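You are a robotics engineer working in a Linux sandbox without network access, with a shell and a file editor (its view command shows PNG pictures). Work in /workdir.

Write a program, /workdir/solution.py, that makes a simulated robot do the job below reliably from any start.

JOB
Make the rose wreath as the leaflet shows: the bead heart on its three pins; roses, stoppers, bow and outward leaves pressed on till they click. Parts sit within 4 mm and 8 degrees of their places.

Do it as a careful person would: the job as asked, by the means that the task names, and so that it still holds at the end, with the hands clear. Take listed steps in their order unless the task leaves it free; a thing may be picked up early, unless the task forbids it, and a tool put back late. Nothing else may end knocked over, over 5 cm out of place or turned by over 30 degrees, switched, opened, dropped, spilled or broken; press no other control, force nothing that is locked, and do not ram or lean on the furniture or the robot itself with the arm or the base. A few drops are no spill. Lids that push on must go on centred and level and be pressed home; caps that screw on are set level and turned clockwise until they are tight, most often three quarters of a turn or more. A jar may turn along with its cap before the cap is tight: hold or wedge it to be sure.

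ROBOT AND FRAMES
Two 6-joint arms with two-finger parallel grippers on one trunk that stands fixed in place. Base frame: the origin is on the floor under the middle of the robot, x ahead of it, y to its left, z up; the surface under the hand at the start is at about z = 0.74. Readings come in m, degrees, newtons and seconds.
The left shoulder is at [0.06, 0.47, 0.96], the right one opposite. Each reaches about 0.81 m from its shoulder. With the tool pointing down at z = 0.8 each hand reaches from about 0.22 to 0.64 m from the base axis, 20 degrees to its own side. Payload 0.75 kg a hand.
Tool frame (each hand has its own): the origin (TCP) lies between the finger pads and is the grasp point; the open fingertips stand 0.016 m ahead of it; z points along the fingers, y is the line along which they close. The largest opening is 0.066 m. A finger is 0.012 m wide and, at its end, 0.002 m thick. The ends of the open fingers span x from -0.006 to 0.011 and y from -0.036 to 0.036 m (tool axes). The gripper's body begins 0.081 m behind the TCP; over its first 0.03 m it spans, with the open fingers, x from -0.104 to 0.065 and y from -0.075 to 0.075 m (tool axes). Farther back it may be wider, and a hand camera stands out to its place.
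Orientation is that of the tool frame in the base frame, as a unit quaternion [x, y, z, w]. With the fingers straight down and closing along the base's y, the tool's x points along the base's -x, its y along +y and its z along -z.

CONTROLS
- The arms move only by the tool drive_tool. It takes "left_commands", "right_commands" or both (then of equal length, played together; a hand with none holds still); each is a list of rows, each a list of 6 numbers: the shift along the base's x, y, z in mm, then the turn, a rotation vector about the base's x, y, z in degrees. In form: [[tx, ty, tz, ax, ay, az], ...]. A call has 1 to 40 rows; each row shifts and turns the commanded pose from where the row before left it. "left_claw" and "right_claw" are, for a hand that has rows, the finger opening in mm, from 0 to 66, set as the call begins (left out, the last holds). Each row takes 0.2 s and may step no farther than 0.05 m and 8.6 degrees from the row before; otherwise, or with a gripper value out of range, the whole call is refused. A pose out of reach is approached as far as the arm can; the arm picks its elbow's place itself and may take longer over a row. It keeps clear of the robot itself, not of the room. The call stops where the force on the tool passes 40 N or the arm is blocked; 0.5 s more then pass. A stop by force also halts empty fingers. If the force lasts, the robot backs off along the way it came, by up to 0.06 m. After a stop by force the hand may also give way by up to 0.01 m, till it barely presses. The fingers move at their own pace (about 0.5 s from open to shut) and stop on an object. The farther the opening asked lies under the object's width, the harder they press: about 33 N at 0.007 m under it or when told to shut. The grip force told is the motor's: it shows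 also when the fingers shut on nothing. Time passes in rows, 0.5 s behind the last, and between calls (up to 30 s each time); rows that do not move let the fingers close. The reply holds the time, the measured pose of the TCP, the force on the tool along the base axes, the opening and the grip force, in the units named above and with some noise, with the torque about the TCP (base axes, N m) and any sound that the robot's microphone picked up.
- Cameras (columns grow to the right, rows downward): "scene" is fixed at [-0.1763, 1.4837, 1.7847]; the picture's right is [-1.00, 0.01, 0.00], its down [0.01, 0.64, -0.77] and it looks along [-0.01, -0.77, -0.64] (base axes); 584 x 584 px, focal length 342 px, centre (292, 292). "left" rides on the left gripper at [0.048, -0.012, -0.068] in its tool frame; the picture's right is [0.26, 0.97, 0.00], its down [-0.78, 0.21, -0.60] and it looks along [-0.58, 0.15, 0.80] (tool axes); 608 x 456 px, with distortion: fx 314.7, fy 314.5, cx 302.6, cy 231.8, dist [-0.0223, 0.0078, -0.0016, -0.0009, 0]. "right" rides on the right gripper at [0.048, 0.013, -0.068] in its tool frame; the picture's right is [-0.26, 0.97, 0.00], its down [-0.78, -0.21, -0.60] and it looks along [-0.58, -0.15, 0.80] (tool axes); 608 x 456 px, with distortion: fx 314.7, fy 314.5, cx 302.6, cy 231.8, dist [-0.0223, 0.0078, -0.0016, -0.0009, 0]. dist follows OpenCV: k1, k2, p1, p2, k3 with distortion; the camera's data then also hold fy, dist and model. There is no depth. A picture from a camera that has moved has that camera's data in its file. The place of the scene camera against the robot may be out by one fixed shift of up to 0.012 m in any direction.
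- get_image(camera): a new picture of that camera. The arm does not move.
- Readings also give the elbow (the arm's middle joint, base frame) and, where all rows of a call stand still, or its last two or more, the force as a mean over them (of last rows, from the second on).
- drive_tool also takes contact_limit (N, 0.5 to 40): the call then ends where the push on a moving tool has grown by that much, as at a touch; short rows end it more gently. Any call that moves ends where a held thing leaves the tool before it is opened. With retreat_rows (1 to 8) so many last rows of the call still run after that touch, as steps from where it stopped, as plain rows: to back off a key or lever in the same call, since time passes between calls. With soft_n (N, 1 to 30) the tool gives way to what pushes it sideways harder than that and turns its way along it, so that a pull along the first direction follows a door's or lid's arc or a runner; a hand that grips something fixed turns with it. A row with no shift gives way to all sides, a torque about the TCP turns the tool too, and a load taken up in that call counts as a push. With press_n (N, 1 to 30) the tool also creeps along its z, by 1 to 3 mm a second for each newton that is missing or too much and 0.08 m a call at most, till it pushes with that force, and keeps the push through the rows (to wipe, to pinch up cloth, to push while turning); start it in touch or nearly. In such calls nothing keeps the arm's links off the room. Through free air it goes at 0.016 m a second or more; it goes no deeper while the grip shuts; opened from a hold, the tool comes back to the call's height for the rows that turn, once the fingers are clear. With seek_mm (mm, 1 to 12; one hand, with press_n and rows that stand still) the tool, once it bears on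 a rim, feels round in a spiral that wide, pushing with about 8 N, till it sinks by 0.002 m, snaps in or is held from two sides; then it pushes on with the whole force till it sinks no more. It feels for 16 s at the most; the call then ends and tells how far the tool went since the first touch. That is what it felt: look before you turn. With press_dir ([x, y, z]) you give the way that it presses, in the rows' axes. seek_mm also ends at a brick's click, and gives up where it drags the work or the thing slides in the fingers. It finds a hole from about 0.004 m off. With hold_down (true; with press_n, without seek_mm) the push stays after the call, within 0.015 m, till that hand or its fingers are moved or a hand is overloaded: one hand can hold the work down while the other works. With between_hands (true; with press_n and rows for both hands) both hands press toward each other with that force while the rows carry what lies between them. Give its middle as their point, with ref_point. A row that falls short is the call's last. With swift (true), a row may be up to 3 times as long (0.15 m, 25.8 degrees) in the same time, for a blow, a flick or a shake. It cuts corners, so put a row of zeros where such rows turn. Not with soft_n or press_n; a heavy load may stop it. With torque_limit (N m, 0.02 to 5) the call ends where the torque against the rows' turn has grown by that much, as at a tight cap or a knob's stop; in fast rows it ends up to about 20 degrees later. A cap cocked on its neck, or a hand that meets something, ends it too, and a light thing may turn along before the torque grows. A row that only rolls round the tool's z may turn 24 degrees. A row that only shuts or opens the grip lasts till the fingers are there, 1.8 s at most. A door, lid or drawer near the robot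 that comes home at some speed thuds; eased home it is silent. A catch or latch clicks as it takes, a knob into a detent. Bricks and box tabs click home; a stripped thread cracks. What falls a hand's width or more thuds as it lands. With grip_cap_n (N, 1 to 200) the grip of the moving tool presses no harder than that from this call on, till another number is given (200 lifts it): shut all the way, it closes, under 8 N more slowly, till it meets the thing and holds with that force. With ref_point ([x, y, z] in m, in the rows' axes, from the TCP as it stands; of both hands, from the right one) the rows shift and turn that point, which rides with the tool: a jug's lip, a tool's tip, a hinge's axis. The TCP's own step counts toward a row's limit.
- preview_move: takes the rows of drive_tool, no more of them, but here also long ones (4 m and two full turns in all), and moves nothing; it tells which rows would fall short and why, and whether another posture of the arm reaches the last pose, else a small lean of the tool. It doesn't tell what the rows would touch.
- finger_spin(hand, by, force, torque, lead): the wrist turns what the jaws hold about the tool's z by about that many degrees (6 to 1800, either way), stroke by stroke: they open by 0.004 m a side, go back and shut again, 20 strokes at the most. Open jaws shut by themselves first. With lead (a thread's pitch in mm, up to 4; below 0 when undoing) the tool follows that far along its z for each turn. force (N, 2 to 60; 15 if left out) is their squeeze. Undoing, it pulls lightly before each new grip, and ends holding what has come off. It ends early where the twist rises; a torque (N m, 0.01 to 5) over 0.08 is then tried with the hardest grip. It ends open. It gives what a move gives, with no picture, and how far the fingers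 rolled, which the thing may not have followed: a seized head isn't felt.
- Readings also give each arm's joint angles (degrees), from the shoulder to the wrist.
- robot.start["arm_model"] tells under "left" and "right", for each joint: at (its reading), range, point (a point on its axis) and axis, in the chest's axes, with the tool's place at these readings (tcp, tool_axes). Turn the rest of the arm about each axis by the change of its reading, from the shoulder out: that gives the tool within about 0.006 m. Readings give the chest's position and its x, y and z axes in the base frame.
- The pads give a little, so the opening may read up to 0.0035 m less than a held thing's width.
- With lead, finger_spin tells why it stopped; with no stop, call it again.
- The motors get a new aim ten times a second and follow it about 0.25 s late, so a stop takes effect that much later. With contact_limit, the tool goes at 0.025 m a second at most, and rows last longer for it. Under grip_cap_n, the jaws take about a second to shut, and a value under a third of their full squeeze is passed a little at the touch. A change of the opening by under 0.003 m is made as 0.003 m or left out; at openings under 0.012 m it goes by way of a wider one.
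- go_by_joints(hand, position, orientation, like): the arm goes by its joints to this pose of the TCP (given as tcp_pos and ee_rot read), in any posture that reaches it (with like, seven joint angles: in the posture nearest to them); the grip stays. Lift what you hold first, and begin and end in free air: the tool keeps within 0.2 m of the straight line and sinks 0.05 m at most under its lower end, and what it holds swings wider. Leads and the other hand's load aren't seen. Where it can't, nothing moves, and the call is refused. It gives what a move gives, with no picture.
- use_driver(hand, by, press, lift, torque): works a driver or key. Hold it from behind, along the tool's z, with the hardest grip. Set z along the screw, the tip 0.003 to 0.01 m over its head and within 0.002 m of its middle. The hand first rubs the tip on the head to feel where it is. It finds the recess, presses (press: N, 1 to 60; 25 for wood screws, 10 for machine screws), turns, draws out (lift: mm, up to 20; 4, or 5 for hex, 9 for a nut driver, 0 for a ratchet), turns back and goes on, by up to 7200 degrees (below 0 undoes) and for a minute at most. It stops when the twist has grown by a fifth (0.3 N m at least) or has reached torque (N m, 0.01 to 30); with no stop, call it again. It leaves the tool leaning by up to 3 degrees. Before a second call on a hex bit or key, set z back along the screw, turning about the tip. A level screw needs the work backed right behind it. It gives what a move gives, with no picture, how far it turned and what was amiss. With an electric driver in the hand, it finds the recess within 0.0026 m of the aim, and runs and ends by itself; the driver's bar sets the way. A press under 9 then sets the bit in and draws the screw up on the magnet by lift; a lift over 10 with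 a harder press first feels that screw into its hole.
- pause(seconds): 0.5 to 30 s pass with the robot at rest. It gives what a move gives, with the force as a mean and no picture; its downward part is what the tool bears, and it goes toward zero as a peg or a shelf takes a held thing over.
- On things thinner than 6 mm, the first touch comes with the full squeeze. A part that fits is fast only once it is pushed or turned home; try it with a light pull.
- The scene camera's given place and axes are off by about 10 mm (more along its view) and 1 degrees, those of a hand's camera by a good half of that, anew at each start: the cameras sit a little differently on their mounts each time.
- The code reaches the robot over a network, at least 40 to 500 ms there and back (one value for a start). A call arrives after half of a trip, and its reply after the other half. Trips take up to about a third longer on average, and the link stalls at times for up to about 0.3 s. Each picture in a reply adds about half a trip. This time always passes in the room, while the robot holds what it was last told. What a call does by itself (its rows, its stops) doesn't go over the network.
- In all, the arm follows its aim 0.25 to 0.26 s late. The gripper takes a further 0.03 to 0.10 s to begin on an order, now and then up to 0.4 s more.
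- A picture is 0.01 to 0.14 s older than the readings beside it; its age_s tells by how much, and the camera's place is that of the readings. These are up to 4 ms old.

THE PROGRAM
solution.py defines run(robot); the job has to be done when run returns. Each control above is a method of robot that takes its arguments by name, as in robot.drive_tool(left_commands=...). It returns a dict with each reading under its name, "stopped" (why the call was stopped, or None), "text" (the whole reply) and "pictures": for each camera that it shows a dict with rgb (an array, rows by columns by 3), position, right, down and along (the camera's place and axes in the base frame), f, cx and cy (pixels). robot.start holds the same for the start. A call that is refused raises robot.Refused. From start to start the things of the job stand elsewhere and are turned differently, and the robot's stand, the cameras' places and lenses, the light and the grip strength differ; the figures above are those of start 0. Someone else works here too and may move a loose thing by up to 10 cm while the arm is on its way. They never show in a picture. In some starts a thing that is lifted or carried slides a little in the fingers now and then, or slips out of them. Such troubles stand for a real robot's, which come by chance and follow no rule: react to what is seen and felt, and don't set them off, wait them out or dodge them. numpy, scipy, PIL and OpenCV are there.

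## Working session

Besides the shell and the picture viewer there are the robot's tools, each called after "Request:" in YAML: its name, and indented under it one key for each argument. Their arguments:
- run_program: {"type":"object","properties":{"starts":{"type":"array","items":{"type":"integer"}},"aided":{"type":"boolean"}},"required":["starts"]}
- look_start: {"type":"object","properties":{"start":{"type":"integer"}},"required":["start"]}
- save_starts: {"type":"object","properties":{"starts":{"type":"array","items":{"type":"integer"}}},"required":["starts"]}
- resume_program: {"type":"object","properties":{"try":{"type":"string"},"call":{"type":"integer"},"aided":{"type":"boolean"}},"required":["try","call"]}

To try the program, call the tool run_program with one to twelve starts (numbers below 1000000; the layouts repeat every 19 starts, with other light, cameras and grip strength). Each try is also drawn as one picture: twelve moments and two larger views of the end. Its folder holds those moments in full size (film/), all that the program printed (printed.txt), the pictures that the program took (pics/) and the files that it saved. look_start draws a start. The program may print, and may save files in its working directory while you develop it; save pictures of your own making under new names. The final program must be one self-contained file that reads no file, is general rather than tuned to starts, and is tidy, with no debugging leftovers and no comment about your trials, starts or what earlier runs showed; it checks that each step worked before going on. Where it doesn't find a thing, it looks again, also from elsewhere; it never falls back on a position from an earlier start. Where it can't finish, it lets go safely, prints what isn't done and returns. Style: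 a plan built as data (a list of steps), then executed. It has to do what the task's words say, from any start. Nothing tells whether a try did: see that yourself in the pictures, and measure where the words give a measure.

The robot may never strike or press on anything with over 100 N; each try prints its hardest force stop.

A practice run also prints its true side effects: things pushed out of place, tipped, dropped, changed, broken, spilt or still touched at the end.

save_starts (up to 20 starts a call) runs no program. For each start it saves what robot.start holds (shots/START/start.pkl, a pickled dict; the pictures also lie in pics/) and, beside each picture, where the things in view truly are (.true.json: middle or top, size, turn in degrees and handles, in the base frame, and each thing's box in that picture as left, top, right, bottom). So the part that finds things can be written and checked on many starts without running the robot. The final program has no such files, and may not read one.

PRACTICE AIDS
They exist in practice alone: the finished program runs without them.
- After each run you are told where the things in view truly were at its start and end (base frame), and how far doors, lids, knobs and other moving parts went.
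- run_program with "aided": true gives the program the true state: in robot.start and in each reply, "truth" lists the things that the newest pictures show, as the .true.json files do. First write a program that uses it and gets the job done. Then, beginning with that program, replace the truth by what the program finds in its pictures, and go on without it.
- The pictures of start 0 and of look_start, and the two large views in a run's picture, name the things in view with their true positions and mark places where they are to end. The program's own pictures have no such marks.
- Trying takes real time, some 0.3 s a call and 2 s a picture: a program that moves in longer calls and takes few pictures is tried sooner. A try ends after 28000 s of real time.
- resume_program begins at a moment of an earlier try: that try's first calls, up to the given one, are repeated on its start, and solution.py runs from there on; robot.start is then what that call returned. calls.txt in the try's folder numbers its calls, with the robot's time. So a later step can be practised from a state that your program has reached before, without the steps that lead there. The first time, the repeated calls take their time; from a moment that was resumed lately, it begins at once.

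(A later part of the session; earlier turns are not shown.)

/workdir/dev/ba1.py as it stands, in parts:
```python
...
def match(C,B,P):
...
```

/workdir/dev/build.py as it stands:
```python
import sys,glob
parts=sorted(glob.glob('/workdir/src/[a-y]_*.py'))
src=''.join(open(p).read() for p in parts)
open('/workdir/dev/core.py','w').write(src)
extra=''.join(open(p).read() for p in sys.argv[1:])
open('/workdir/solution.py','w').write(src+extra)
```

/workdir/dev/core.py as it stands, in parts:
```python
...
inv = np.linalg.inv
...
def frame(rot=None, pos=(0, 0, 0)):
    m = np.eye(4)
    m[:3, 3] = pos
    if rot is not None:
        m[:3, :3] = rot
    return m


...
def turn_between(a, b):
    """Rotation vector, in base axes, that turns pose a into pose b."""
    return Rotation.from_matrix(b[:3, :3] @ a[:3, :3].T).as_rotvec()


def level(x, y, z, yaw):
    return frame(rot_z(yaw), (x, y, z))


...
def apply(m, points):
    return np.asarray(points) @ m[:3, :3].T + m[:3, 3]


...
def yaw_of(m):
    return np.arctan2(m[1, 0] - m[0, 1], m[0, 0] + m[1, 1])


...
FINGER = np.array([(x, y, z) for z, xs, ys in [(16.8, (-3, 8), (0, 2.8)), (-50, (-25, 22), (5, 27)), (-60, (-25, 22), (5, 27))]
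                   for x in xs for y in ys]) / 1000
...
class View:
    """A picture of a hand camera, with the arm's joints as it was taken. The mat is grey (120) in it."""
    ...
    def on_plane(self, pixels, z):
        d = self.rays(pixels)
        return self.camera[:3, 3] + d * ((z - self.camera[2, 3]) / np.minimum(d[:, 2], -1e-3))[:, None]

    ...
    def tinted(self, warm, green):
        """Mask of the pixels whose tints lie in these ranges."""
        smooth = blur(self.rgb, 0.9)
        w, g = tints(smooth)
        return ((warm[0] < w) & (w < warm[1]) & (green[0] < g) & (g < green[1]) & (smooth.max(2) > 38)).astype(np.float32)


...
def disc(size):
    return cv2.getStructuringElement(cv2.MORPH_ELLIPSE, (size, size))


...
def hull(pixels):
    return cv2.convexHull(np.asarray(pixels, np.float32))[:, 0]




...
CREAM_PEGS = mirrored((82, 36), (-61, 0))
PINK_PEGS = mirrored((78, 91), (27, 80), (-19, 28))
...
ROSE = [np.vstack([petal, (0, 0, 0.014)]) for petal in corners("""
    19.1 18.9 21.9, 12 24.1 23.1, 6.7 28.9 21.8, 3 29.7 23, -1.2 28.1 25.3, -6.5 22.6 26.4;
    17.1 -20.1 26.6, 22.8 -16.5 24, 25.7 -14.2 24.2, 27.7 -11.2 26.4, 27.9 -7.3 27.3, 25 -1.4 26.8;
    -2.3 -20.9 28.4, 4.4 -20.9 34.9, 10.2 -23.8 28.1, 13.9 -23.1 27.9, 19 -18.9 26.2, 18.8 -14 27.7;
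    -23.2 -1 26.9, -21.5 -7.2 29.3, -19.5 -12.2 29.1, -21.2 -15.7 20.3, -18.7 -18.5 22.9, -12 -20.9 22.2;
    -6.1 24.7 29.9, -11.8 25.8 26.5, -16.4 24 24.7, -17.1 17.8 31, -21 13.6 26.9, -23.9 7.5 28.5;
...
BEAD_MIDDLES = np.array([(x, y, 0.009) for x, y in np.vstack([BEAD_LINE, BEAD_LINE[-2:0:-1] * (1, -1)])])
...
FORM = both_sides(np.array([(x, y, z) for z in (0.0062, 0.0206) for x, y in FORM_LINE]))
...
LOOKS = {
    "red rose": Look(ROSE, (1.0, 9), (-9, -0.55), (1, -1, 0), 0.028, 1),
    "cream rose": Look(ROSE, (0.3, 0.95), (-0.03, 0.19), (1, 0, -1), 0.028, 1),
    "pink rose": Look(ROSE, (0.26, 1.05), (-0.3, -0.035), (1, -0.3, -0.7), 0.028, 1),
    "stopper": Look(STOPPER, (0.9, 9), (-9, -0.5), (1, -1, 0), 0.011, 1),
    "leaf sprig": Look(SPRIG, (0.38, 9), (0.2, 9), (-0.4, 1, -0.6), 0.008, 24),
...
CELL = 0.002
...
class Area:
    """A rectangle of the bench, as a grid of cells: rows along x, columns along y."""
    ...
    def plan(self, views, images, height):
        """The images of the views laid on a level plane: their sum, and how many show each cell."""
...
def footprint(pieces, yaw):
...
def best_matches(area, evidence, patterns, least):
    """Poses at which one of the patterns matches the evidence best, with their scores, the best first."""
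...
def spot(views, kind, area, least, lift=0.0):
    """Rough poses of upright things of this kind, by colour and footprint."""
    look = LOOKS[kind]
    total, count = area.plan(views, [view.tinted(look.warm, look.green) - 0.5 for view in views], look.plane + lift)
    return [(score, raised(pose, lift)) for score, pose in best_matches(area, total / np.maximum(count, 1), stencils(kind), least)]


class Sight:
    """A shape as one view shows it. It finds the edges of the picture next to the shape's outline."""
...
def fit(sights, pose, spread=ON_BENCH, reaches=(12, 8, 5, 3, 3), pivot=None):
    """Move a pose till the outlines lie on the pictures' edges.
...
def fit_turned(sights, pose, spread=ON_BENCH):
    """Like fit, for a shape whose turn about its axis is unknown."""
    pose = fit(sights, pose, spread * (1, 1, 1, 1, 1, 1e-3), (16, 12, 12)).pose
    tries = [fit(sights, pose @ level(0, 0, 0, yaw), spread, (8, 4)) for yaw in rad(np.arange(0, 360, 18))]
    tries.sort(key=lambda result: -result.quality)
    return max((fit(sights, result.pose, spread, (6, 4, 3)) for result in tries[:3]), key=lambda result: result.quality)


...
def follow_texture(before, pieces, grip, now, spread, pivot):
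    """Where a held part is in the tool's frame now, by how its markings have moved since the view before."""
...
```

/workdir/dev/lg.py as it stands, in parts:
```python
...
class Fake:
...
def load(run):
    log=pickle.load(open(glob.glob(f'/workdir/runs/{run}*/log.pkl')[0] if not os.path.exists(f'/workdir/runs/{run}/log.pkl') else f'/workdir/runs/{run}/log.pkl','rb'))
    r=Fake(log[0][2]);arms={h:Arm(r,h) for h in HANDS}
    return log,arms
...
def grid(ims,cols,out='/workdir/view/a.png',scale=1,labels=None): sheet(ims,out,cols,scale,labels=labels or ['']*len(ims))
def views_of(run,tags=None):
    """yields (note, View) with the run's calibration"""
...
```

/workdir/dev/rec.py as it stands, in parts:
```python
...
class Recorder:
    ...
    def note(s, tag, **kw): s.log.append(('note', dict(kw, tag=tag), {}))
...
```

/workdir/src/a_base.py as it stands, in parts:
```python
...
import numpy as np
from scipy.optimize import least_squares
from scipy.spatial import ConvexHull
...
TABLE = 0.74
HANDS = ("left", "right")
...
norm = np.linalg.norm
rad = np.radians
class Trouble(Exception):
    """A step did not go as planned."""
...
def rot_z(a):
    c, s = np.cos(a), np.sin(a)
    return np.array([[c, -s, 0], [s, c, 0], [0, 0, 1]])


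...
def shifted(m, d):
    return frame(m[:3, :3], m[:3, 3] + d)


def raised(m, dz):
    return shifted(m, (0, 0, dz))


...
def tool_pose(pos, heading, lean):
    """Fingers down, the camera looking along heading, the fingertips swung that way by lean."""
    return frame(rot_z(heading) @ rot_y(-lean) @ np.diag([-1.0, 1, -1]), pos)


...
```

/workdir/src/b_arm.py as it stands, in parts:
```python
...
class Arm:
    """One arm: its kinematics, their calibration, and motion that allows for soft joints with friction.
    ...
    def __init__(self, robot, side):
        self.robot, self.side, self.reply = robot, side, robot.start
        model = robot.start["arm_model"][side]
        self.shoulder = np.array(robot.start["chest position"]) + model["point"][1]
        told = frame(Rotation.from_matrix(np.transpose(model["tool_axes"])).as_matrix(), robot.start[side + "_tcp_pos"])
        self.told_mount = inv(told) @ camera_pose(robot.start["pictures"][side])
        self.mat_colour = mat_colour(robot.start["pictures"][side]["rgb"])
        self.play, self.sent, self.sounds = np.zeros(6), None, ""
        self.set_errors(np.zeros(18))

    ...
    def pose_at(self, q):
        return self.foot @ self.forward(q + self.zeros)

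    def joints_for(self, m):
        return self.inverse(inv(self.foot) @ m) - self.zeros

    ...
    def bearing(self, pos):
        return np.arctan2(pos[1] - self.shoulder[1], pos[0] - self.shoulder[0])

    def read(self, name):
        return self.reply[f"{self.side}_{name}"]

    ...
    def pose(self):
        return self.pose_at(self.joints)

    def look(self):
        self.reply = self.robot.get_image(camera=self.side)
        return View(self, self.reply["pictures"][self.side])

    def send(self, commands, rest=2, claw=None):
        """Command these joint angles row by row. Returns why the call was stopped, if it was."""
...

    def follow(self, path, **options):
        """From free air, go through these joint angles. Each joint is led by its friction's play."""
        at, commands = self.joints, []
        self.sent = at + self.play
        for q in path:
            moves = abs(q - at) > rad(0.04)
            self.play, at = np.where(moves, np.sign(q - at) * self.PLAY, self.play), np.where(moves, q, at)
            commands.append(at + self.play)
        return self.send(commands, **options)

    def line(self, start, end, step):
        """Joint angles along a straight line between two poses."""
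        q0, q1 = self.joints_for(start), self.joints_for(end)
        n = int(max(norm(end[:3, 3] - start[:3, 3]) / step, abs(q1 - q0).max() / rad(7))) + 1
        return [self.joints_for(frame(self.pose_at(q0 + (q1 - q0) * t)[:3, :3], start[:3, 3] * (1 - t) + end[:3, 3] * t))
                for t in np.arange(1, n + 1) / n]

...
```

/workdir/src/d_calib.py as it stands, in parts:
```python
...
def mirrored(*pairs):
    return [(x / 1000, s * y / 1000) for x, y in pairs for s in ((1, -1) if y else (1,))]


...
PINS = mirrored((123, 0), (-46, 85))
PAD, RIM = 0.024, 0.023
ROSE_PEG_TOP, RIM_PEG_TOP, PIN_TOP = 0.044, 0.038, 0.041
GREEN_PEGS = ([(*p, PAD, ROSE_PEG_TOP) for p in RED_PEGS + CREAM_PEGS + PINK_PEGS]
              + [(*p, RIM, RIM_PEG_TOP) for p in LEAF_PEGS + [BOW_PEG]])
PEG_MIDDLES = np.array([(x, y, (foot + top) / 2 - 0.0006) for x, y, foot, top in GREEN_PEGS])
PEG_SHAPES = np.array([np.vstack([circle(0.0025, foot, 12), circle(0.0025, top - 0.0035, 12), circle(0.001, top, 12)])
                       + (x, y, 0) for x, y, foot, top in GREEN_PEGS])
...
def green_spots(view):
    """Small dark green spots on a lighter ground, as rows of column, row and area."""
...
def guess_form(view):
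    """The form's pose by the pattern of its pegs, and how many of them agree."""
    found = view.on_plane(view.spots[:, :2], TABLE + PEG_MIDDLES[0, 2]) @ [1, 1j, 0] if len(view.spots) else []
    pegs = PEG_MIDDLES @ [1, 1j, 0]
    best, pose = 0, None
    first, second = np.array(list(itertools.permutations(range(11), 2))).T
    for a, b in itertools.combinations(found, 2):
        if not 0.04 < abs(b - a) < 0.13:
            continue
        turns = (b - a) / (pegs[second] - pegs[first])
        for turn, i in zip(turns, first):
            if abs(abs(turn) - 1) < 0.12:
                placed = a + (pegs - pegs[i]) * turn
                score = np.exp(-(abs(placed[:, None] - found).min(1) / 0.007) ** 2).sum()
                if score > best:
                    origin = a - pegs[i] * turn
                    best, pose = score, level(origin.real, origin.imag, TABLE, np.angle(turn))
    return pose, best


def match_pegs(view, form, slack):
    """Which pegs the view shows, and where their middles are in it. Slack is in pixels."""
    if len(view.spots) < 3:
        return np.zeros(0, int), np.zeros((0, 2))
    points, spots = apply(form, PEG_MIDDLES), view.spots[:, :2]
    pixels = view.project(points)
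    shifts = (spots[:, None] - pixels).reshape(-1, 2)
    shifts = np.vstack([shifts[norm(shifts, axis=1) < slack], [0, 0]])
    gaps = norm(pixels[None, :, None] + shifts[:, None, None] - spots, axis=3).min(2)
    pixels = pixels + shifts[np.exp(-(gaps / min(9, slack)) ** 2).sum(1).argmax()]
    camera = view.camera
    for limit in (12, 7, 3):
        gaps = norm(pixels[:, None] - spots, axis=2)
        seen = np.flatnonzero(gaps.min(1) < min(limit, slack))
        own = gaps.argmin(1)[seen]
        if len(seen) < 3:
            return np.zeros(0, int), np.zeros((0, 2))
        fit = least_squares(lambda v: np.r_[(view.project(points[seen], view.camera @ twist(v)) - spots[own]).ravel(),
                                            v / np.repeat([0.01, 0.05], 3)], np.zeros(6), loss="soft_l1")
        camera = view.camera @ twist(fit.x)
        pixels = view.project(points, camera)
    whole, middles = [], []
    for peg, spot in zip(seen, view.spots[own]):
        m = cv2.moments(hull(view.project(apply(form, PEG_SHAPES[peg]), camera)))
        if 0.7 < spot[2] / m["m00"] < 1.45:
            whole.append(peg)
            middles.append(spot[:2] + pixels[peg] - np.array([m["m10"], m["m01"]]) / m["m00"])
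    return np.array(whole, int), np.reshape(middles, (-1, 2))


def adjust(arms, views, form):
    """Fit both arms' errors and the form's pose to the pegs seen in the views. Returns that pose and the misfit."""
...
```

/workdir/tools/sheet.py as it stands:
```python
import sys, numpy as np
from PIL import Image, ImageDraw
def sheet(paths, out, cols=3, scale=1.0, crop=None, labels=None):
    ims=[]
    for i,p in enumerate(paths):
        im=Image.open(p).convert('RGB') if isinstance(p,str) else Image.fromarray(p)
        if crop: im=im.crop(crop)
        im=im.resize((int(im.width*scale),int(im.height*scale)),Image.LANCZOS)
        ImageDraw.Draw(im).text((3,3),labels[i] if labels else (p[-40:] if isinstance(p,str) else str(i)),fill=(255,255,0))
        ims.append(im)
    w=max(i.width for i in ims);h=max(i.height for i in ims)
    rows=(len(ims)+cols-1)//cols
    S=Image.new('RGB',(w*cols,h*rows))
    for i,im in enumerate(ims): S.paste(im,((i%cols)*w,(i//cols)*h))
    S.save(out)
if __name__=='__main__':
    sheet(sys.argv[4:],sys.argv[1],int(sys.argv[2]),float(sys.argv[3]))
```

View /workdir/view/a.png

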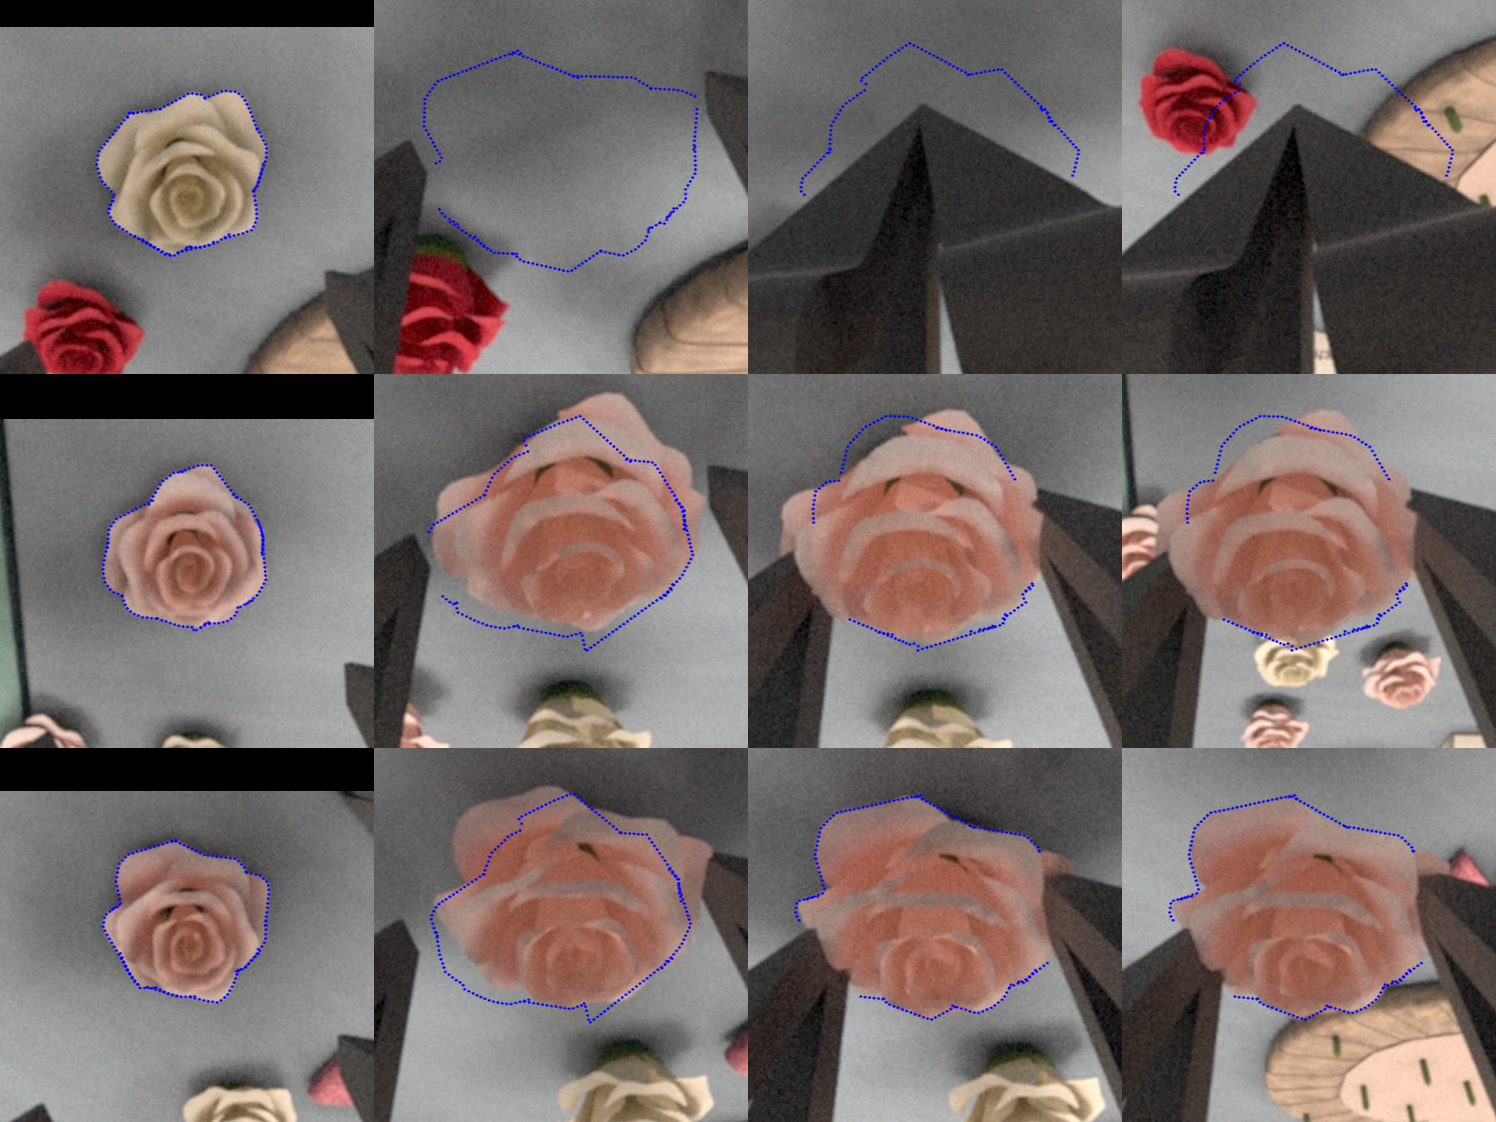

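```bash
cd /workdir/dev; python3 - <<'E'
from lg import *
np.set_printoptions(precision=1)
V,arms,form=views_of('008_start2',('pre','open','shut','held','hover','down','pressed'))
for v in V[9:]:
    tag=v.note['tag'];S=[Sight(v,ROSE,(1,0,-1))]
    if tag=='pre': r=fit_turned(S,level(*v.note['p'],0));pose=r.pose;print(tag,pose[:3,3]*1e3,round(r.quality,2));continue
    if tag in('open','shut'):
        r=fit(S,pose,reaches=(16,10,6,4,3));pose=r.pose;grip=inv(v.tool)@r.pose;ref=v
        print(tag,(r.pose[:3,3]*1e3).round(1),np.degrees(yaw_of(r.pose)).round(1),round(r.quality,2),round(r.seen,2),'grip',(grip[:3,3]*1e3).round(1));g2=grip
        r=fit(S,pose,np.r_[.003,.003,.002,.05,.05,.05]);print('     6dof',r.pose[:3,3]*1e3,np.degrees(r.pose[:2,2]),round(r.quality,2));continue
    if 'ref' not in dir(): continue
    piv=frame(pos=(0.0025,0,0.01));sp=np.r_[0.003,0.001,0.003,0.03,0.15,0.03]
    r=follow_texture(ref,ROSE,grip,v,sp,piv)
    s=fit(S,v.tool@g2,sp,pivot=v.tool@piv);g2=inv(v.tool)@s.pose
    f=lambda g:f"{((g-grip)[:3,3]*1e3).round(1)} {np.degrees(turn_between(grip,g)).round(1)}"
    print('   ',tag,'LK',f(r.pose),round(r.quality,2),'SIL',f(g2),round(s.quality,2),'in form',apply(inv(form)@v.tool@r.pose,[0,0,0])*1e3,np.degrees((v.tool@r.pose)[:2,2]))
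print(np.array([CREAM_PEGS[2],PINK_PEGS[1]])*1e3)
E
```

```text
pre [ 324.1 -346.4  740. ] 0.94
open [ 324.  -346.5  740. ] -42.6 0.64 0.89 grip [11.9  3.2 29.9]
     6dof [ 324.8 -346.3  739.3] [-0.8  0.1] 0.66
shut [ 325.5 -349.   740. ] -43.9 0.61 0.67 grip [11.2 -0.8 30. ]
     6dof [ 326.4 -348.5  740.3] [-1.7 -1.1] 0.66
    held LK [-0.1  0.   0. ] [-0.1 -0.1  0.3] 0.91 SIL [ 0.3 -0.5 -1.7] [ 0.5 -0.6  0.5] 0.63 in form [ -31.5 -421.5  100. ] [-0.4 -0. ]
    hover LK [0.4 0.2 0.2] [-0.5  0.7  0.5] 0.57 SIL [-3.1  0.1  2.4] [ 0.2 -3.8 -0.4] 0.27 in form [-62.7  -5.4  47.1] [0.6 0.6]
    down LK [ 7.2 -7.5 -9.8] [13.5  6.3 -5.2] 0.06 SIL [-3.8  1.7  1.8] [-1.1 -2.3  1. ] 0.28 in form [-54.5 -11.1  45.4] [-11.4   9.9]
    pressed LK [-4.5  0.7 -3.4] [ -3.7 -10.3   3.1] 0.09 SIL [-3.3  1.9 -0.6] [-1.  -3.9  1.9] 0.3 in form [-59.8  -4.1  37.6] [ -0.3 -10. ]
    pressed LK [-4.5  3.8 -3.4] [ -9.  -10.    0.8] 0.1 SIL [-1.5  1.2 -3.5] [ 0.8 -3.1  1.8] 0.39 in form [-62.7  -3.1  37.4] [  4.6 -11.5]
    pressed LK [-3.3  3.5 -4.1] [-8.2 -9.1  0.7] 0.11 SIL [-2.4  0.3 -4.7] [ 2.6 -5.5  1.5] 0.42 in form [-62.4  -3.7  38.2] [  4.1 -10.7]
    pressed LK [ 0.3  6.5 -4.6] [-13.7  -3.5   1.3] 0.1 SIL [-1.4 -1.1 -6.4] [ 4.4 -4.7  2.3] 0.41 in form [-64.2  -1.7  36.1] [10.8 -8.6]
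pre [ 251.6 -207.1  740. ] 0.94
open [ 250.9 -207.3  740. ] -178.6 0.82 0.9 grip [ 8.5  5.1 34.3]
     6dof [ 251.3 -206.9  739.3] [ 0.  -0.2] 0.87
shut [ 256.7 -209.9  740. ] 179.3 0.75 0.71 grip [ 8.3 -0.7 34.4]
     6dof [ 256.  -209.5  739.9] [ 1.5 -1. ] 0.85
    held LK [ 1.1 -0.1 -0.5] [0.3 1.3 0.2] 0.74 SIL [0.2 0.9 0.1] [-1.9  0.4 -0.2] 0.82 in form [ -99.  -283.3  100.9] [0.3 0.9]
    hover LK [-0.8  0.1  0.4] [-0.1 -0.9  0. ] 0.53 SIL [-0.4  0.4  0.9] [-2.1 -0.1  0.4] 0.51 in form [ 79.1 -88.   50.3] [-0.7 -0.8]
    down LK [-1.4  0.1  0.2] [-0.1 -2.2  0. ] 0.48 SIL [1.6 0.4 1.7] [-1.6  3.5  0.2] 0.57 in form [ 78.3 -89.2  24.4] [-1.3 -1.6]
    pressed LK [-0.7  0.6 -0.3] [-0.8 -1.4 -0.4] 0.56 SIL [1.9 0.5 1.7] [-1.3  3.9  0. ] 0.56 in form [ 77.5 -89.4  24.5] [-0.3 -1.5]
    pressed LK [-1.6  0.3 -0.6] [ 0.  -2.5 -0.8] 0.53 SIL [2.3 0.1 1.2] [-0.6  4.7  0. ] 0.58 in form [ 80.2 -87.1  23.4] [-2.2 -2.2]
    pressed LK [-1.1  0.5 -0.8] [-0.3 -1.6 -1.1] 0.43 SIL [ 2.3 -0.4  1.1] [0.1 5.1 0.1] 0.61 in form [ 80.6 -85.6  23.4] [-1.8 -2. ]
    pressed LK [ 0.5  1.1 -2.6] [-0.9  0.  -1. ] 0.44 SIL [ 2.5 -0.2 -0. ] [0.1 4.8 0.3] 0.56 in form [ 81.7 -83.7  24.1] [-0.9 -2. ]
[[-61.   0.]
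 [ 78. -91.]]
```

```bash
cd /workdir; python3 - <<'E'
import re
s=open('src/b_arm.py').read()
s=s.replace('''    def follow(self, path, **options):
        """From free air, go through these joint angles. Each joint is led by its friction's play."""
        at, commands = self.joints, []
        self.sent = at + self.play
        for q in path:
            moves = abs(q - at) > rad(0.04)
            self.play, at = np.where(moves, np.sign(q - at) * self.PLAY, self.play), np.where(moves, q, at)
            commands.append(at + self.play)
        return self.send(commands, **options)
''','''    def follow(self, path, touching=False, **options):
        """Go through these joint angles, each joint led by its friction's play.

        In free air the last command counts as carried out; in touch it may still be pressing."""
        at, commands = self.joints, []
        if not touching:
            self.sent = at + self.play
        for q in path:
            moves = abs(q - at) > rad(0.04)
            self.play, at = np.where(moves, np.sign(q - at) * self.PLAY, self.play), np.where(moves, q, at)
            commands.append(at + self.play)
        return self.send(commands, **options)
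''')
s=s.replace('''        self.reply = self.robot.get_image(camera=self.side)
        return View(self, self.reply["pictures"][self.side])''','''        return View(self, self.robot.get_image(camera=self.side)["pictures"][self.side])''')
s=s.replace("self.play, self.sent, self.sounds = np.zeros(6), None, \"\"","self.play, self.sent, self.sounds = np.zeros(6), self.joints, \"\"")
open('src/b_arm.py','w').write(s)
E
cat > src/g_room.py <<'E'
# ---------------------------------------------------------------- room for the hand, and ways to hold a part

BENCH = Area((0.1, -0.62), (0.86, 0.8))
PINCH = np.array([0.0025, 0, 0.010])
HOVER = 0.055
LEAFLET_WIDTH, LEAFLET_HEIGHT, LEAFLET_LEAN = 0.42, 0.27, rad(30)
FORM_POSTS = [(x, y, radius, PAD) for radius, places in [
    (0.091, mirrored((70, 77))), (0.075, mirrored((15, 45))), (0.07, mirrored((-40, 0))), (0.039, mirrored((-88, 0))),
    (0.017, mirrored((-122, 0)))] for x, y in places]

# How a part is handled: its bulk as upright posts (x, y, radius, top), the width and height of the place where it
# is pinched, the opening to come down with, and the hand's headings against the part (none if it is round).
Grasp = namedtuple("Grasp", "posts width height opening headings")
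ROSE_GRASP = Grasp([(0, 0, 0.0225, 0.04)], 0.044, 0.026, 0.06, None)
GRASPS = {
    "red rose": ROSE_GRASP, "cream rose": ROSE_GRASP, "pink rose": ROSE_GRASP,
    "stopper": Grasp([(0, 0, 0.009, 0.02)], 0.018, 0.012, 0.036, None),
    "leaf sprig": Grasp([(0, 0, 0.008, 0.019)] + [(x, y, 0.013, 0.011) for x, y in mirrored((20, 10), (35, 12))],
                        0.016, 0.012, 0.034, [-15, 0, 15, 165, 180, 195]),
    "bow": Grasp([(0, 0, 0.009, 0.02)] + [(x, y, 0.013, 0.012) for x, y in mirrored((0, 18), (0, 32), (-28, 13))],
                 0.018, 0.013, 0.034, [75, 90, 105, 255, 270, 285]),
    "bead heart": Grasp([(x, y, 0.0075, 0.015) for x, y, _ in BEAD_MIDDLES], 0.015, 0.009, 0.034, None),
}


def box(xs, ys, zs):
    return np.array(list(itertools.product(xs, ys, zs))) / 1000


@functools.cache
def hand_points(side, opening):
    """Points on the outside of a hand, in the tool's frame."""
    tip, root = FINGER[:4], FINGER[4:8]
    levels = [tip + (root - tip) * share for share in (0, 0.08, 0.18, 0.27, 0.36, 0.46, 0.58, 0.75, 1)]
    finger = np.vstack(levels + [(level[1] + level[3]) / 2 for level in levels]) + (0, opening / 2, 0)
    lens = 13 if side == "right" else -13
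    return np.vstack([finger, finger * (1, -1, 1), box((-28, 0, 28), (-75, -50, -25, 0, 25, 50, 75), (-81,)),
                      box((-30, 30), (-75, 0, 75), (-125,)), box((35, 65), (lens - 18, lens, lens + 18), (-68, -100)),
                      box((-104, -80, -55), (-30, 0, 30), (-95, -150))])


def posts_at(posts, pose):
    return [(*apply(pose, (x, y, 0))[:2], radius, pose[2, 3] - TABLE + top) for x, y, radius, top in posts]


class Obstacles:
    """Upright posts and the leaning leaflet. For each level it holds the distance to the nearest post."""

    STEP, LEVELS, FAR = 0.004, 20, 0.04

    def __init__(self, posts, leaflet):
        self.leaflet = leaflet
        self.field = np.full((self.LEVELS, *BENCH.points.shape[:2]), self.FAR, np.float32)
        for x, y, radius, top in posts:
            (i, k), (j, m) = BENCH.cells(np.array([x, y]) + np.array([[-1], [1]]) * (radius + self.FAR))
            gap = norm(BENCH.points[i:k, j:m] - (x, y), axis=2) - radius
            own = self.field[:min(int(top / self.STEP) + 1, self.LEVELS - 1), i:k, j:m]
            np.minimum(own, gap, out=own)

    def clearance(self, poses, points):
        """For each pose, the least distance of these points of it from any obstacle."""
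        x, y, z = np.moveaxis(poses[..., :3, :3] @ points.T + poses[..., :3, 3:], -2, 0)
        levels = np.clip(np.floor((z - TABLE) / self.STEP - 0.25), 0, self.LEVELS - 1)
        gaps = map_coordinates(self.field, [levels, (x - BENCH.low[0]) / CELL, (y - BENCH.low[1]) / CELL], order=1, mode="nearest")
        gaps = np.minimum(gaps, 3 * (z - TABLE))
        if self.leaflet is not None:
            x, y, z = np.moveaxis(apply(inv(self.leaflet), np.stack([x, y, z], -1)), -1, 0)
            ahead = z * np.sin(LEAFLET_LEAN) - x * np.cos(LEAFLET_LEAN)
            gaps = np.minimum(gaps, np.max([ahead, abs(y) - LEAFLET_WIDTH / 2, z - LEAFLET_HEIGHT], 0) - 0.006)
        return gaps.min(-1)


def pinching(point, heading, lean):
    return tool_pose(point, heading, lean) @ frame(pos=-PINCH)


@functools.cache
def holds(kind):
    """The tool's poses in the part's frame by which it may be held, and what speaks against each."""
    grasp, ways = GRASPS[kind], []
    if kind == "bead heart":
        for before, (x, y, _), after in zip(np.roll(BEAD_MIDDLES, 1, 0), BEAD_MIDDLES, np.roll(BEAD_MIDDLES, -1, 0)):
            along = (after - before) / norm(after - before)
            lever = abs((BEAD_MIDDLES.mean(0) - (x, y, 0)) @ along)
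            if lever < 0.035 and norm(after - before) > 0.028:
                ways += [(pinching((x, y, grasp.height), np.arctan2(way * along[1], way * along[0]), rad(lean)),
                          (lever / 0.02) ** 2 + (lean / 15) ** 2) for way in (1, -1) for lean in (-10, 0, 10)]
    else:
        for heading in grasp.headings or [0]:
            askew = (heading + 45) % 90 - 45
            ways += [(pinching((0, 0, grasp.height), rad(heading), rad(lean)), ((lean - 4) / 18) ** 2 + (askew / 15) ** 2)
                     for lean in (-25, -10, 0, 8, 16, 24, 32, 40, 47)]
    return np.array([pose for pose, _ in ways]), np.array([cost for _, cost in ways])


def is_round(kind):
    return GRASPS[kind].headings is None and kind != "bead heart"


def turns(count):
    return np.array([level(0, 0, 0, yaw) for yaw in np.arange(count) * 2 * np.pi / count])


def effort(arm, tools, opening, obstacles):
    """What speaks against working at each of these tool poses: joints near their ends, a twisted forearm, little room."""
    margin = np.minimum(arm.margin(tools), arm.margin(frame(pos=(0, 0, HOVER)) @ tools))
    cost = (arm.joints_for(tools)[..., 3] / rad(22)) ** 2 + 3 * np.clip(1 - margin / rad(18), 0, 1) ** 2
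    cost[(margin < rad(4)) | (cost > 9)] = np.inf
    able = np.isfinite(cost)
    if able.any():
        gaps = np.concatenate([obstacles.clearance(some, hand_points(arm.side, opening))
                               for some in np.array_split(tools[able], able.sum() // 2000 + 1)])
        cost[able] += np.where(gaps > -0.003, (np.clip(0.007 - gaps, 0, 1) / 0.003) ** 2, np.inf)
    return cost


E
cat > src/h_bench.py <<'E'
# ---------------------------------------------------------------- what stands on the bench

STOCK = {"red rose": 2, "cream rose": 3, "pink rose": 6, "bead heart": 1, "leaf sprig": 4, "bow": 1, "stopper": 3}
CALIBRATION_VIEWS = [(0, 0, 0.26, 0), (50, -5, 0.24, 0), (90, 0, 0.28, 0), (25, 22, 0.2, 0.05), (0, 35, 0.2, 0),
                     (-25, 22, 0.2, -0.05), (-90, 0, 0.28, 0), (-50, -5, 0.24, 0), (0, -20, 0.22, 0), (20, 5, 0.18, -0.05)]
SURVEY_VIEWS = {"right": [(0.45, -0.13, 5), (0.45, -0.36, 5), (0.23, -0.36, 0), (0.23, -0.12, 0)],
                "left": [(0.46, 0.2, 5), (0.48, 0.5, 5), (0.23, 0.5, 0), (0.23, 0.22, 0)]}
SAFE_HEIGHT = TABLE + 0.105


class Part:
    def __init__(self, kind, pose):
        self.kind, self.pose, self.look, self.grasp = kind, pose, LOOKS[kind], GRASPS[kind]
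        self.slot = None

    @property
    def middle(self):
        return apply(self.pose, np.mean(self.grasp.posts, 0)[:3] * (1, 1, 0))


class Bench:
    """The two arms and what their cameras have found."""

    def __init__(self, robot):
        self.robot = robot
        self.arms = [Arm(robot, side) for side in HANDS]
        self.form, self.leaflet, self.parts, self.clutter, self.bare = None, None, [], [], None
        self.busy = set(self.arms)

    # -- moving about

    def obstacles(self, without=None):
        posts = list(self.clutter)
        if self.form is not None:
            posts += posts_at(FORM_POSTS + [(x, y, 0.0025, top) for x, y, _, top in GREEN_PEGS]
                              + [(x, y, 0.002, PIN_TOP) for x, y in PINS], self.form)
        for part in self.parts:
            if part is not without:
                posts += posts_at(part.grasp.posts, part.pose if part.slot is None else self.form @ part.slot)
        return Obstacles(posts, self.leaflet)

    def travel(self, arm, pose, hang=0.02, **options):
        """Take the tool up, across and down to a pose. Hang is how far a load reaches below the tool."""
        for other in self.busy - {arm}:
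            self.park(other)
        self.busy.add(arm)
        here, lowest = arm.pose, SAFE_HEIGHT + hang - 0.02
        first, last = (raised(m, max(0, lowest - m[2, 3])) for m in (here, pose))
        if norm(pose[:2, 3] - here[:2, 3]) < 0.012 and norm(turn_between(here, pose)) < rad(12):
            path = arm.line(here, pose, 0.02)
        else:
            path = arm.line(here, first, 0.03) + self.crossing(arm, first, last) + arm.line(last, pose, 0.025)
        if arm.follow(path, **options):
            raise Trouble(f"the {arm.side} arm was stopped on its way")

    def crossing(self, arm, first, last):
        """A swing from one pose to another, drawn in toward the shoulder where the leaflet is in the way."""
        q0, q1 = arm.joints_for(first), arm.joints_for(last)
        n = int(max(norm(last[:3, 3] - first[:3, 3]) / 0.035, abs(q1 - q0).max() / rad(8))) + 1
        obstacles, shares = Obstacles([], self.leaflet), np.arange(1, n + 1) / n
        for inward in (0, 0.04, 0.08, 0.12):
            poses = np.array([arm.pose_at(q0 + (q1 - q0) * t) for t in shares])
            poses[:, 2, 3] = first[2, 3] + (last[2, 3] - first[2, 3]) * shares
            outward = poses[:, :2, 3] - arm.shoulder[:2]
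            poses[:, :2, 3] -= outward / norm(outward, axis=1)[:, None] * (inward * np.sin(np.pi * shares))[:, None]
            if n < 3 or obstacles.clearance(poses[:-1], hand_points(arm.side, 0.066)).min() > 0.008:
                break
        return list(arm.joints_for(poses))

    def park(self, arm):
        side = np.sign(arm.shoulder[1])
        self.busy = {arm}
        self.travel(arm, tool_pose((0.3, 0.42 * side, 0.98), rad(-12) * side, 0))
        self.busy = set()

    def view_from(self, arm, point, turn=0, lean=0, distance=0.24, aside=0):
        """Take a picture of a point from about this far; turn and lean are in degrees. None if out of reach."""
        pose = tool_pose((0, 0, 0), arm.bearing(point) + rad(turn), rad(lean))
        camera = pose @ arm.mount
        pose[:3, 3] = point + pose[:3, 1] * aside - camera[:3, :3] @ (0, -0.22, 0.975) * distance - camera[:3, 3]
        pose[2, 3] = max(pose[2, 3], SAFE_HEIGHT)
        obstacles = Obstacles([], self.leaflet)
        for back in np.arange(0, 0.25, 0.01):
            there = shifted(pose, rot_z(arm.bearing(point)) @ (-back, 0, 0))
            if arm.margin(there) > 0.1 and obstacles.clearance(there, hand_points(arm.side, 0.066)) > 0.01:
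                self.travel(arm, there, rest=3, claw=0.066)
                return arm.look()
        return None

    # -- the form

    def find_form(self, views):
        matches = spot(views, "form", BENCH, 0.3)
        fits = [fit([Sight(view, FORM, LOOKS["form"].mix) for view in views], pose, reaches=(16, 12, 8)) for _, pose in matches[:1]]
        return fits[0].pose if fits else None

    def calibrate(self):
        """Look at the form's pegs from many sides, to learn how each arm and its camera truly stand."""
        guesses = [guess_form(View(arm, self.robot.start["pictures"][arm.side])) for arm in self.arms]
        for arm, (x, y, lean) in [(arm, place) for arm in self.arms for place in SURVEY_VIEWS[arm.side][::-1]]:
            if max(score for _, score in guesses) >= 6:
                break
            self.travel(arm, tool_pose((x, y / 2, 1.03), 0, rad(lean)), rest=3)
            guesses.append(guess_form(arm.look()))
        form, score = max(guesses, key=lambda guess: guess[1])
        say("form guess", score, len(guesses))  #dbg
        if score < 4:
            raise Trouble("the heart form was not found")
        views = []
        for arm in self.arms:
            for number, way in enumerate(CALIBRATION_VIEWS):
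                view = self.view_from(arm, apply(form, (0.02, 0, 0.03)), *way)
                if view is not None and match_pegs(view, form, 70) >= 6:
                    views.append(view)
                if views and number in (0, 2, len(CALIBRATION_VIEWS) - 1):
                    form, misfit = adjust(self.arms, views, form)
            say("calib", arm.side, len(views), misfit, arm.errors[:3] * 1e3, np.degrees(arm.errors[3:12]))  #dbg
            if sum(view.arm is arm for view in views) < 4 or misfit > 0.6:
                raise Trouble(f"the {arm.side} camera could not be calibrated")
        self.form = form
        note("calib", errors=[a.errors for a in self.arms], form=form)  #dbg

    def cover(self, view, without=None):
        """Mask of what the known parts cover in a view."""
        mask = np.zeros_like(view.fingers)
        for part in self.parts:
            if part is not without:
                mask |= view.cover(part.look.pieces, part.pose if part.slot is None else self.form @ part.slot)
        return cv2.dilate(mask, disc(5))

    def locate_form(self, view, slot, hidden=0, without=None):
        """Take up the form's place anew, from its outline and its free pegs, above all the one at this slot."""
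        hidden = self.cover(view, without) | hidden
        taken = [part.slot[:2, 3] for part in self.parts if part.slot is not None]
        free = [peg for peg, middle in zip(PEG_SHAPES, PEG_MIDDLES) if all(norm(middle[:2] - spot) > 0.005 for spot in taken)]
        own = [peg for peg in free if norm(peg.mean(0)[:2] - slot[:2, 3]) < 0.005]
        outline = Sight(view, FORM, LOOKS["form"].mix, hidden, 0.3)
        pegs = [Sight(view, some, (-1, 0, 0), hidden, weight) for some, weight in ((free, 1), (own, 2)) if some]
        spread = np.array([0.003, 0.003, 1e-5, 1e-4, 1e-4, 0.01])
        rough = fit([outline], self.form, spread, (20, 12), self.form @ slot)
        result = fit([outline] + pegs, rough.pose, spread, (8, 5, 3, 3), rough.pose @ slot)
        say("   form", (result.pose @ slot - self.form @ slot)[:2, 3] * 1e3, np.degrees(yaw_of(result.pose)), "rough", (rough.pose @ slot - self.form @ slot)[:2, 3] * 1e3, "q", result.quality, [round(fit([s], result.pose, spread * 1e-3, (3,)).seen, 2) for s in [outline] + pegs])  #dbg
        if result.quality > 0.45:
            self.form = result.pose
        return result.quality > 0.45

    # -- the loose parts

    def survey(self):
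        """Look over the whole bench, and list the loose parts and whatever else is in the way."""
        views = []
        for arm in self.arms[::-1]:
            for x, y, lean in SURVEY_VIEWS[arm.side]:
                self.travel(arm, tool_pose((x, y, 1.03), rad(-12) * np.sign(y), rad(lean)), rest=3, claw=0.066)
                note("survey")  #dbg
                views.append(arm.look())
        self.parts = [part for part in self.parts if part.slot is not None]
        for kind, count in STOCK.items():
            for part in self.candidates(views, kind, BENCH, 0.68):
                if sum(other.kind == kind for other in self.parts) < count and self.is_new(part):
                    self.parts.append(part)
        self.map_clutter(views)
        say("survey", {k: [(p.pose[:2, 3] * 1e3).round().tolist() for p in self.parts if p.kind == k and p.slot is None] for k in STOCK}, self.leaflet[:2, 3], len(self.clutter))  #dbg

    def is_new(self, part, without=None):
        return all(norm(part.middle - other.middle) > 0.022 + 0.012 * ("rose" in other.kind) for other in self.parts
                   if other is not without and other.slot is None and (other.kind == "bead heart") == (part.kind == "bead heart"))

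    def candidates(self, views, kind, area, least):
        """Upright parts of a kind that stand free of the form, the likeliest first."""
        look, found = LOOKS[kind], []
        for group in [views] if kind == "bead heart" else [[view] for view in views]:
            matches = spot(group, kind, area, least * (0.7 if kind == "bead heart" else 1))
            sights = [Sight(view, look.pieces, look.mix) for view in group] if matches else []
            for score, pose in matches:
                if look.turns > 1:
                    pose, quality, _ = fit(sights, pose, reaches=(12, 6, 4))
                    score *= quality
                if score > 0.6 * least and cv2.pointPolygonTest(hull(np.vstack(FORM)[:, :2] * 0.93), apply(inv(self.form), pose[:3, 3])[:2], False) < 0:
                    found.append((score, Part(kind, pose)))
        return [part for _, part in sorted(found, key=lambda match: -match[0])]

    def map_clutter(self, views):
        """Whatever is neither bare mat nor known counts as an obstacle; the leaflet is told by its long front edge."""
        mats, count = BENCH.plan(views, [view.tinted((-9, 0.14), (-0.08, 0.3)) for view in views], 0)
        self.bare = cv2.morphologyEx((mats > 0.5).astype(np.uint8), cv2.MORPH_OPEN, disc(3))
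        strip = [box((0, 24), (-500 * LEAFLET_WIDTH, 500 * LEAFLET_WIDTH), (0,))]
        patterns = []
        for yaw in rad(np.arange(-24, 25, 2)):
            inner = footprint(strip, yaw)
            band = footprint([strip[0] - (0.024, 0, 0)], yaw)
            band = cv2.dilate(inner | band, np.ones((1, 17))) - inner
            patterns.append((yaw, (inner / inner.sum() - band / band.sum()).astype(np.float32)))
        matches = best_matches(BENCH, (0.5 - self.bare) * (count > 0), patterns, 0.5)
        self.leaflet = next((pose for _, pose in matches if self.form[0, 3] < pose[0, 3] < BENCH.points[-1, 0, 0] - 0.1), None)
        self.clutter = []
        cells = BENCH.points[::4, ::4][(cv2.erode(1 - self.bare, disc(7)) * (count > 0))[::4, ::4] > 0]
        poses = np.array([level(x, y, TABLE + 0.004, 0) for x, y in cells])
        unknown = self.obstacles().clearance(poses, np.zeros((1, 3))) > 0.011
        self.clutter = [(x, y, 0.008, 0.05) for x, y in cells[unknown] if x > 0.5]


E
python3 - <<'E'
s=open('/workdir/src/d_calib.py').read()
s=s.replace('''    found = view.on_plane(view.spots[:, :2], TABLE + PEG_MIDDLES[0, 2]) @ [1, 1j, 0] if len(view.spots) else []
''','''    spots = green_spots(view)
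    found = view.on_plane(spots[:, :2], TABLE + PEG_MIDDLES[0, 2]) @ [1, 1j, 0] if len(spots) else []
''')
s=s.replace('''    """Which pegs the view shows, and where their middles are in it. Slack is in pixels."""
    if len(view.spots) < 3:
        return np.zeros(0, int), np.zeros((0, 2))
    points, spots = apply(form, PEG_MIDDLES), view.spots[:, :2]
''','''    """Note in the view which pegs it shows and where their middles are. Slack is in pixels. Returns their number."""
    blobs = green_spots(view)
    if len(blobs) < 3:
        return 0
    points, spots = apply(form, PEG_MIDDLES), blobs[:, :2]
''').replace("            return np.zeros(0, int), np.zeros((0, 2))\n","            return 0\n").replace("view.spots[own]","blobs[own]").replace('''    return np.array(whole, int), np.reshape(middles, (-1, 2))
''','''    view.pegs, view.peg_pixels = np.array(whole, int), np.reshape(middles, (-1, 2))
    return len(whole)
''')
open('/workdir/src/d_calib.py','w').write(s)
s=open('/workdir/src/a_base.py').read()
s=s.replace("from scipy.optimize","from scipy.ndimage import map_coordinates\nfrom scipy.optimize")
s+='''def say(*a):  #dbg
    print(*[np.round(x, 2).tolist() if isinstance(x, (float, np.floating, np.ndarray)) else x for x in a])  #dbg
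def note(tag, **kw):  #dbg
    if NOTES: NOTES[0](tag, **kw)  #dbg
NOTES = []  #dbg
'''
open('/workdir/src/a_base.py','w').write(s)
E
python3 dev/build.py; cd dev; python3 - <<'E'
from lg import *
import time
for s in range(19):
    st=pickle.load(open(f'/workdir/shots/{s}/start.pkl','rb'));r=Fake(st)
    print(s,[round(guess_form(View(Arm(r,h),st['pictures'][h]))[1],1) for h in HANDS],end=' ')
ims=[]
for run in ['009_start3','009_start6','006_start5']:
    V,arms,form=views_of(run,('survey',));b=Bench(Fake(load(run)[0][0][2]));b.form=form;t0=time.time()
    for kind,count in STOCK.items():
        for part in b.candidates(V,kind,BENCH,0.68):
            if sum(o.kind==kind for o in b.parts)<count and b.is_new(part): b.parts.append(part)
    print(time.time()-t0,len(b.parts));b.map_clutter(V);o=b.obstacles();print(time.time()-t0,b.leaflet[:2,3],np.degrees(yaw_of(b.leaflet)),len(b.clutter))
    im=np.dstack([b.bare*120,(o.field[1]<0)*200,(o.field[10]<0)*250]).astype(np.uint8)
    for y in np.linspace(-.21,.21,100): im[BENCH.cells(apply(b.leaflet,[0,y,0]))]=255
    ims.append(im[::-1,::-1])
grid(ims,2)
E
```

```text
0 [np.float64(2.8), np.float64(7.8)] 1 [np.float64(7.8), np.float64(7.9)] 2 [np.float64(4.9), np.float64(6.6)] 3 [np.float64(3.8), np.float64(5.2)] 4 [np.float64(10.1), np.float64(4.9)] 5 [np.float64(5.3), 0] 6 [np.float64(4.0), np.float64(3.9)] 7 [np.float64(2.4), np.float64(6.9)] 8 [np.float64(6.1), np.float64(3.8)] 9 [np.float64(10.3), np.float64(4.7)] 10 [np.float64(8.9), np.float64(3.7)] 11 [np.float64(5.6), np.float64(5.7)] 12 [np.float64(11.7), np.float64(3.8)] 13 [np.float64(9.4), np.float64(3.9)] 14 [np.float64(4.3), np.float64(9.9)] 15 [np.float64(7.9), 0] 16 [np.float64(10.8), np.float64(3.6)] 17 [np.float64(6.8), np.float64(2.4)] 18 [np.float64(12.2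), np.float64(4.9)] 9.408882856369019 20
10.177271842956543 [0.638 0.098] 0.0 975
9.026602745056152 20
9.72017240524292 [0.68  0.124] -4.0 1086
13.246021270751953 20
14.15349531173706 [0.632 0.114] 0.0 1219
```

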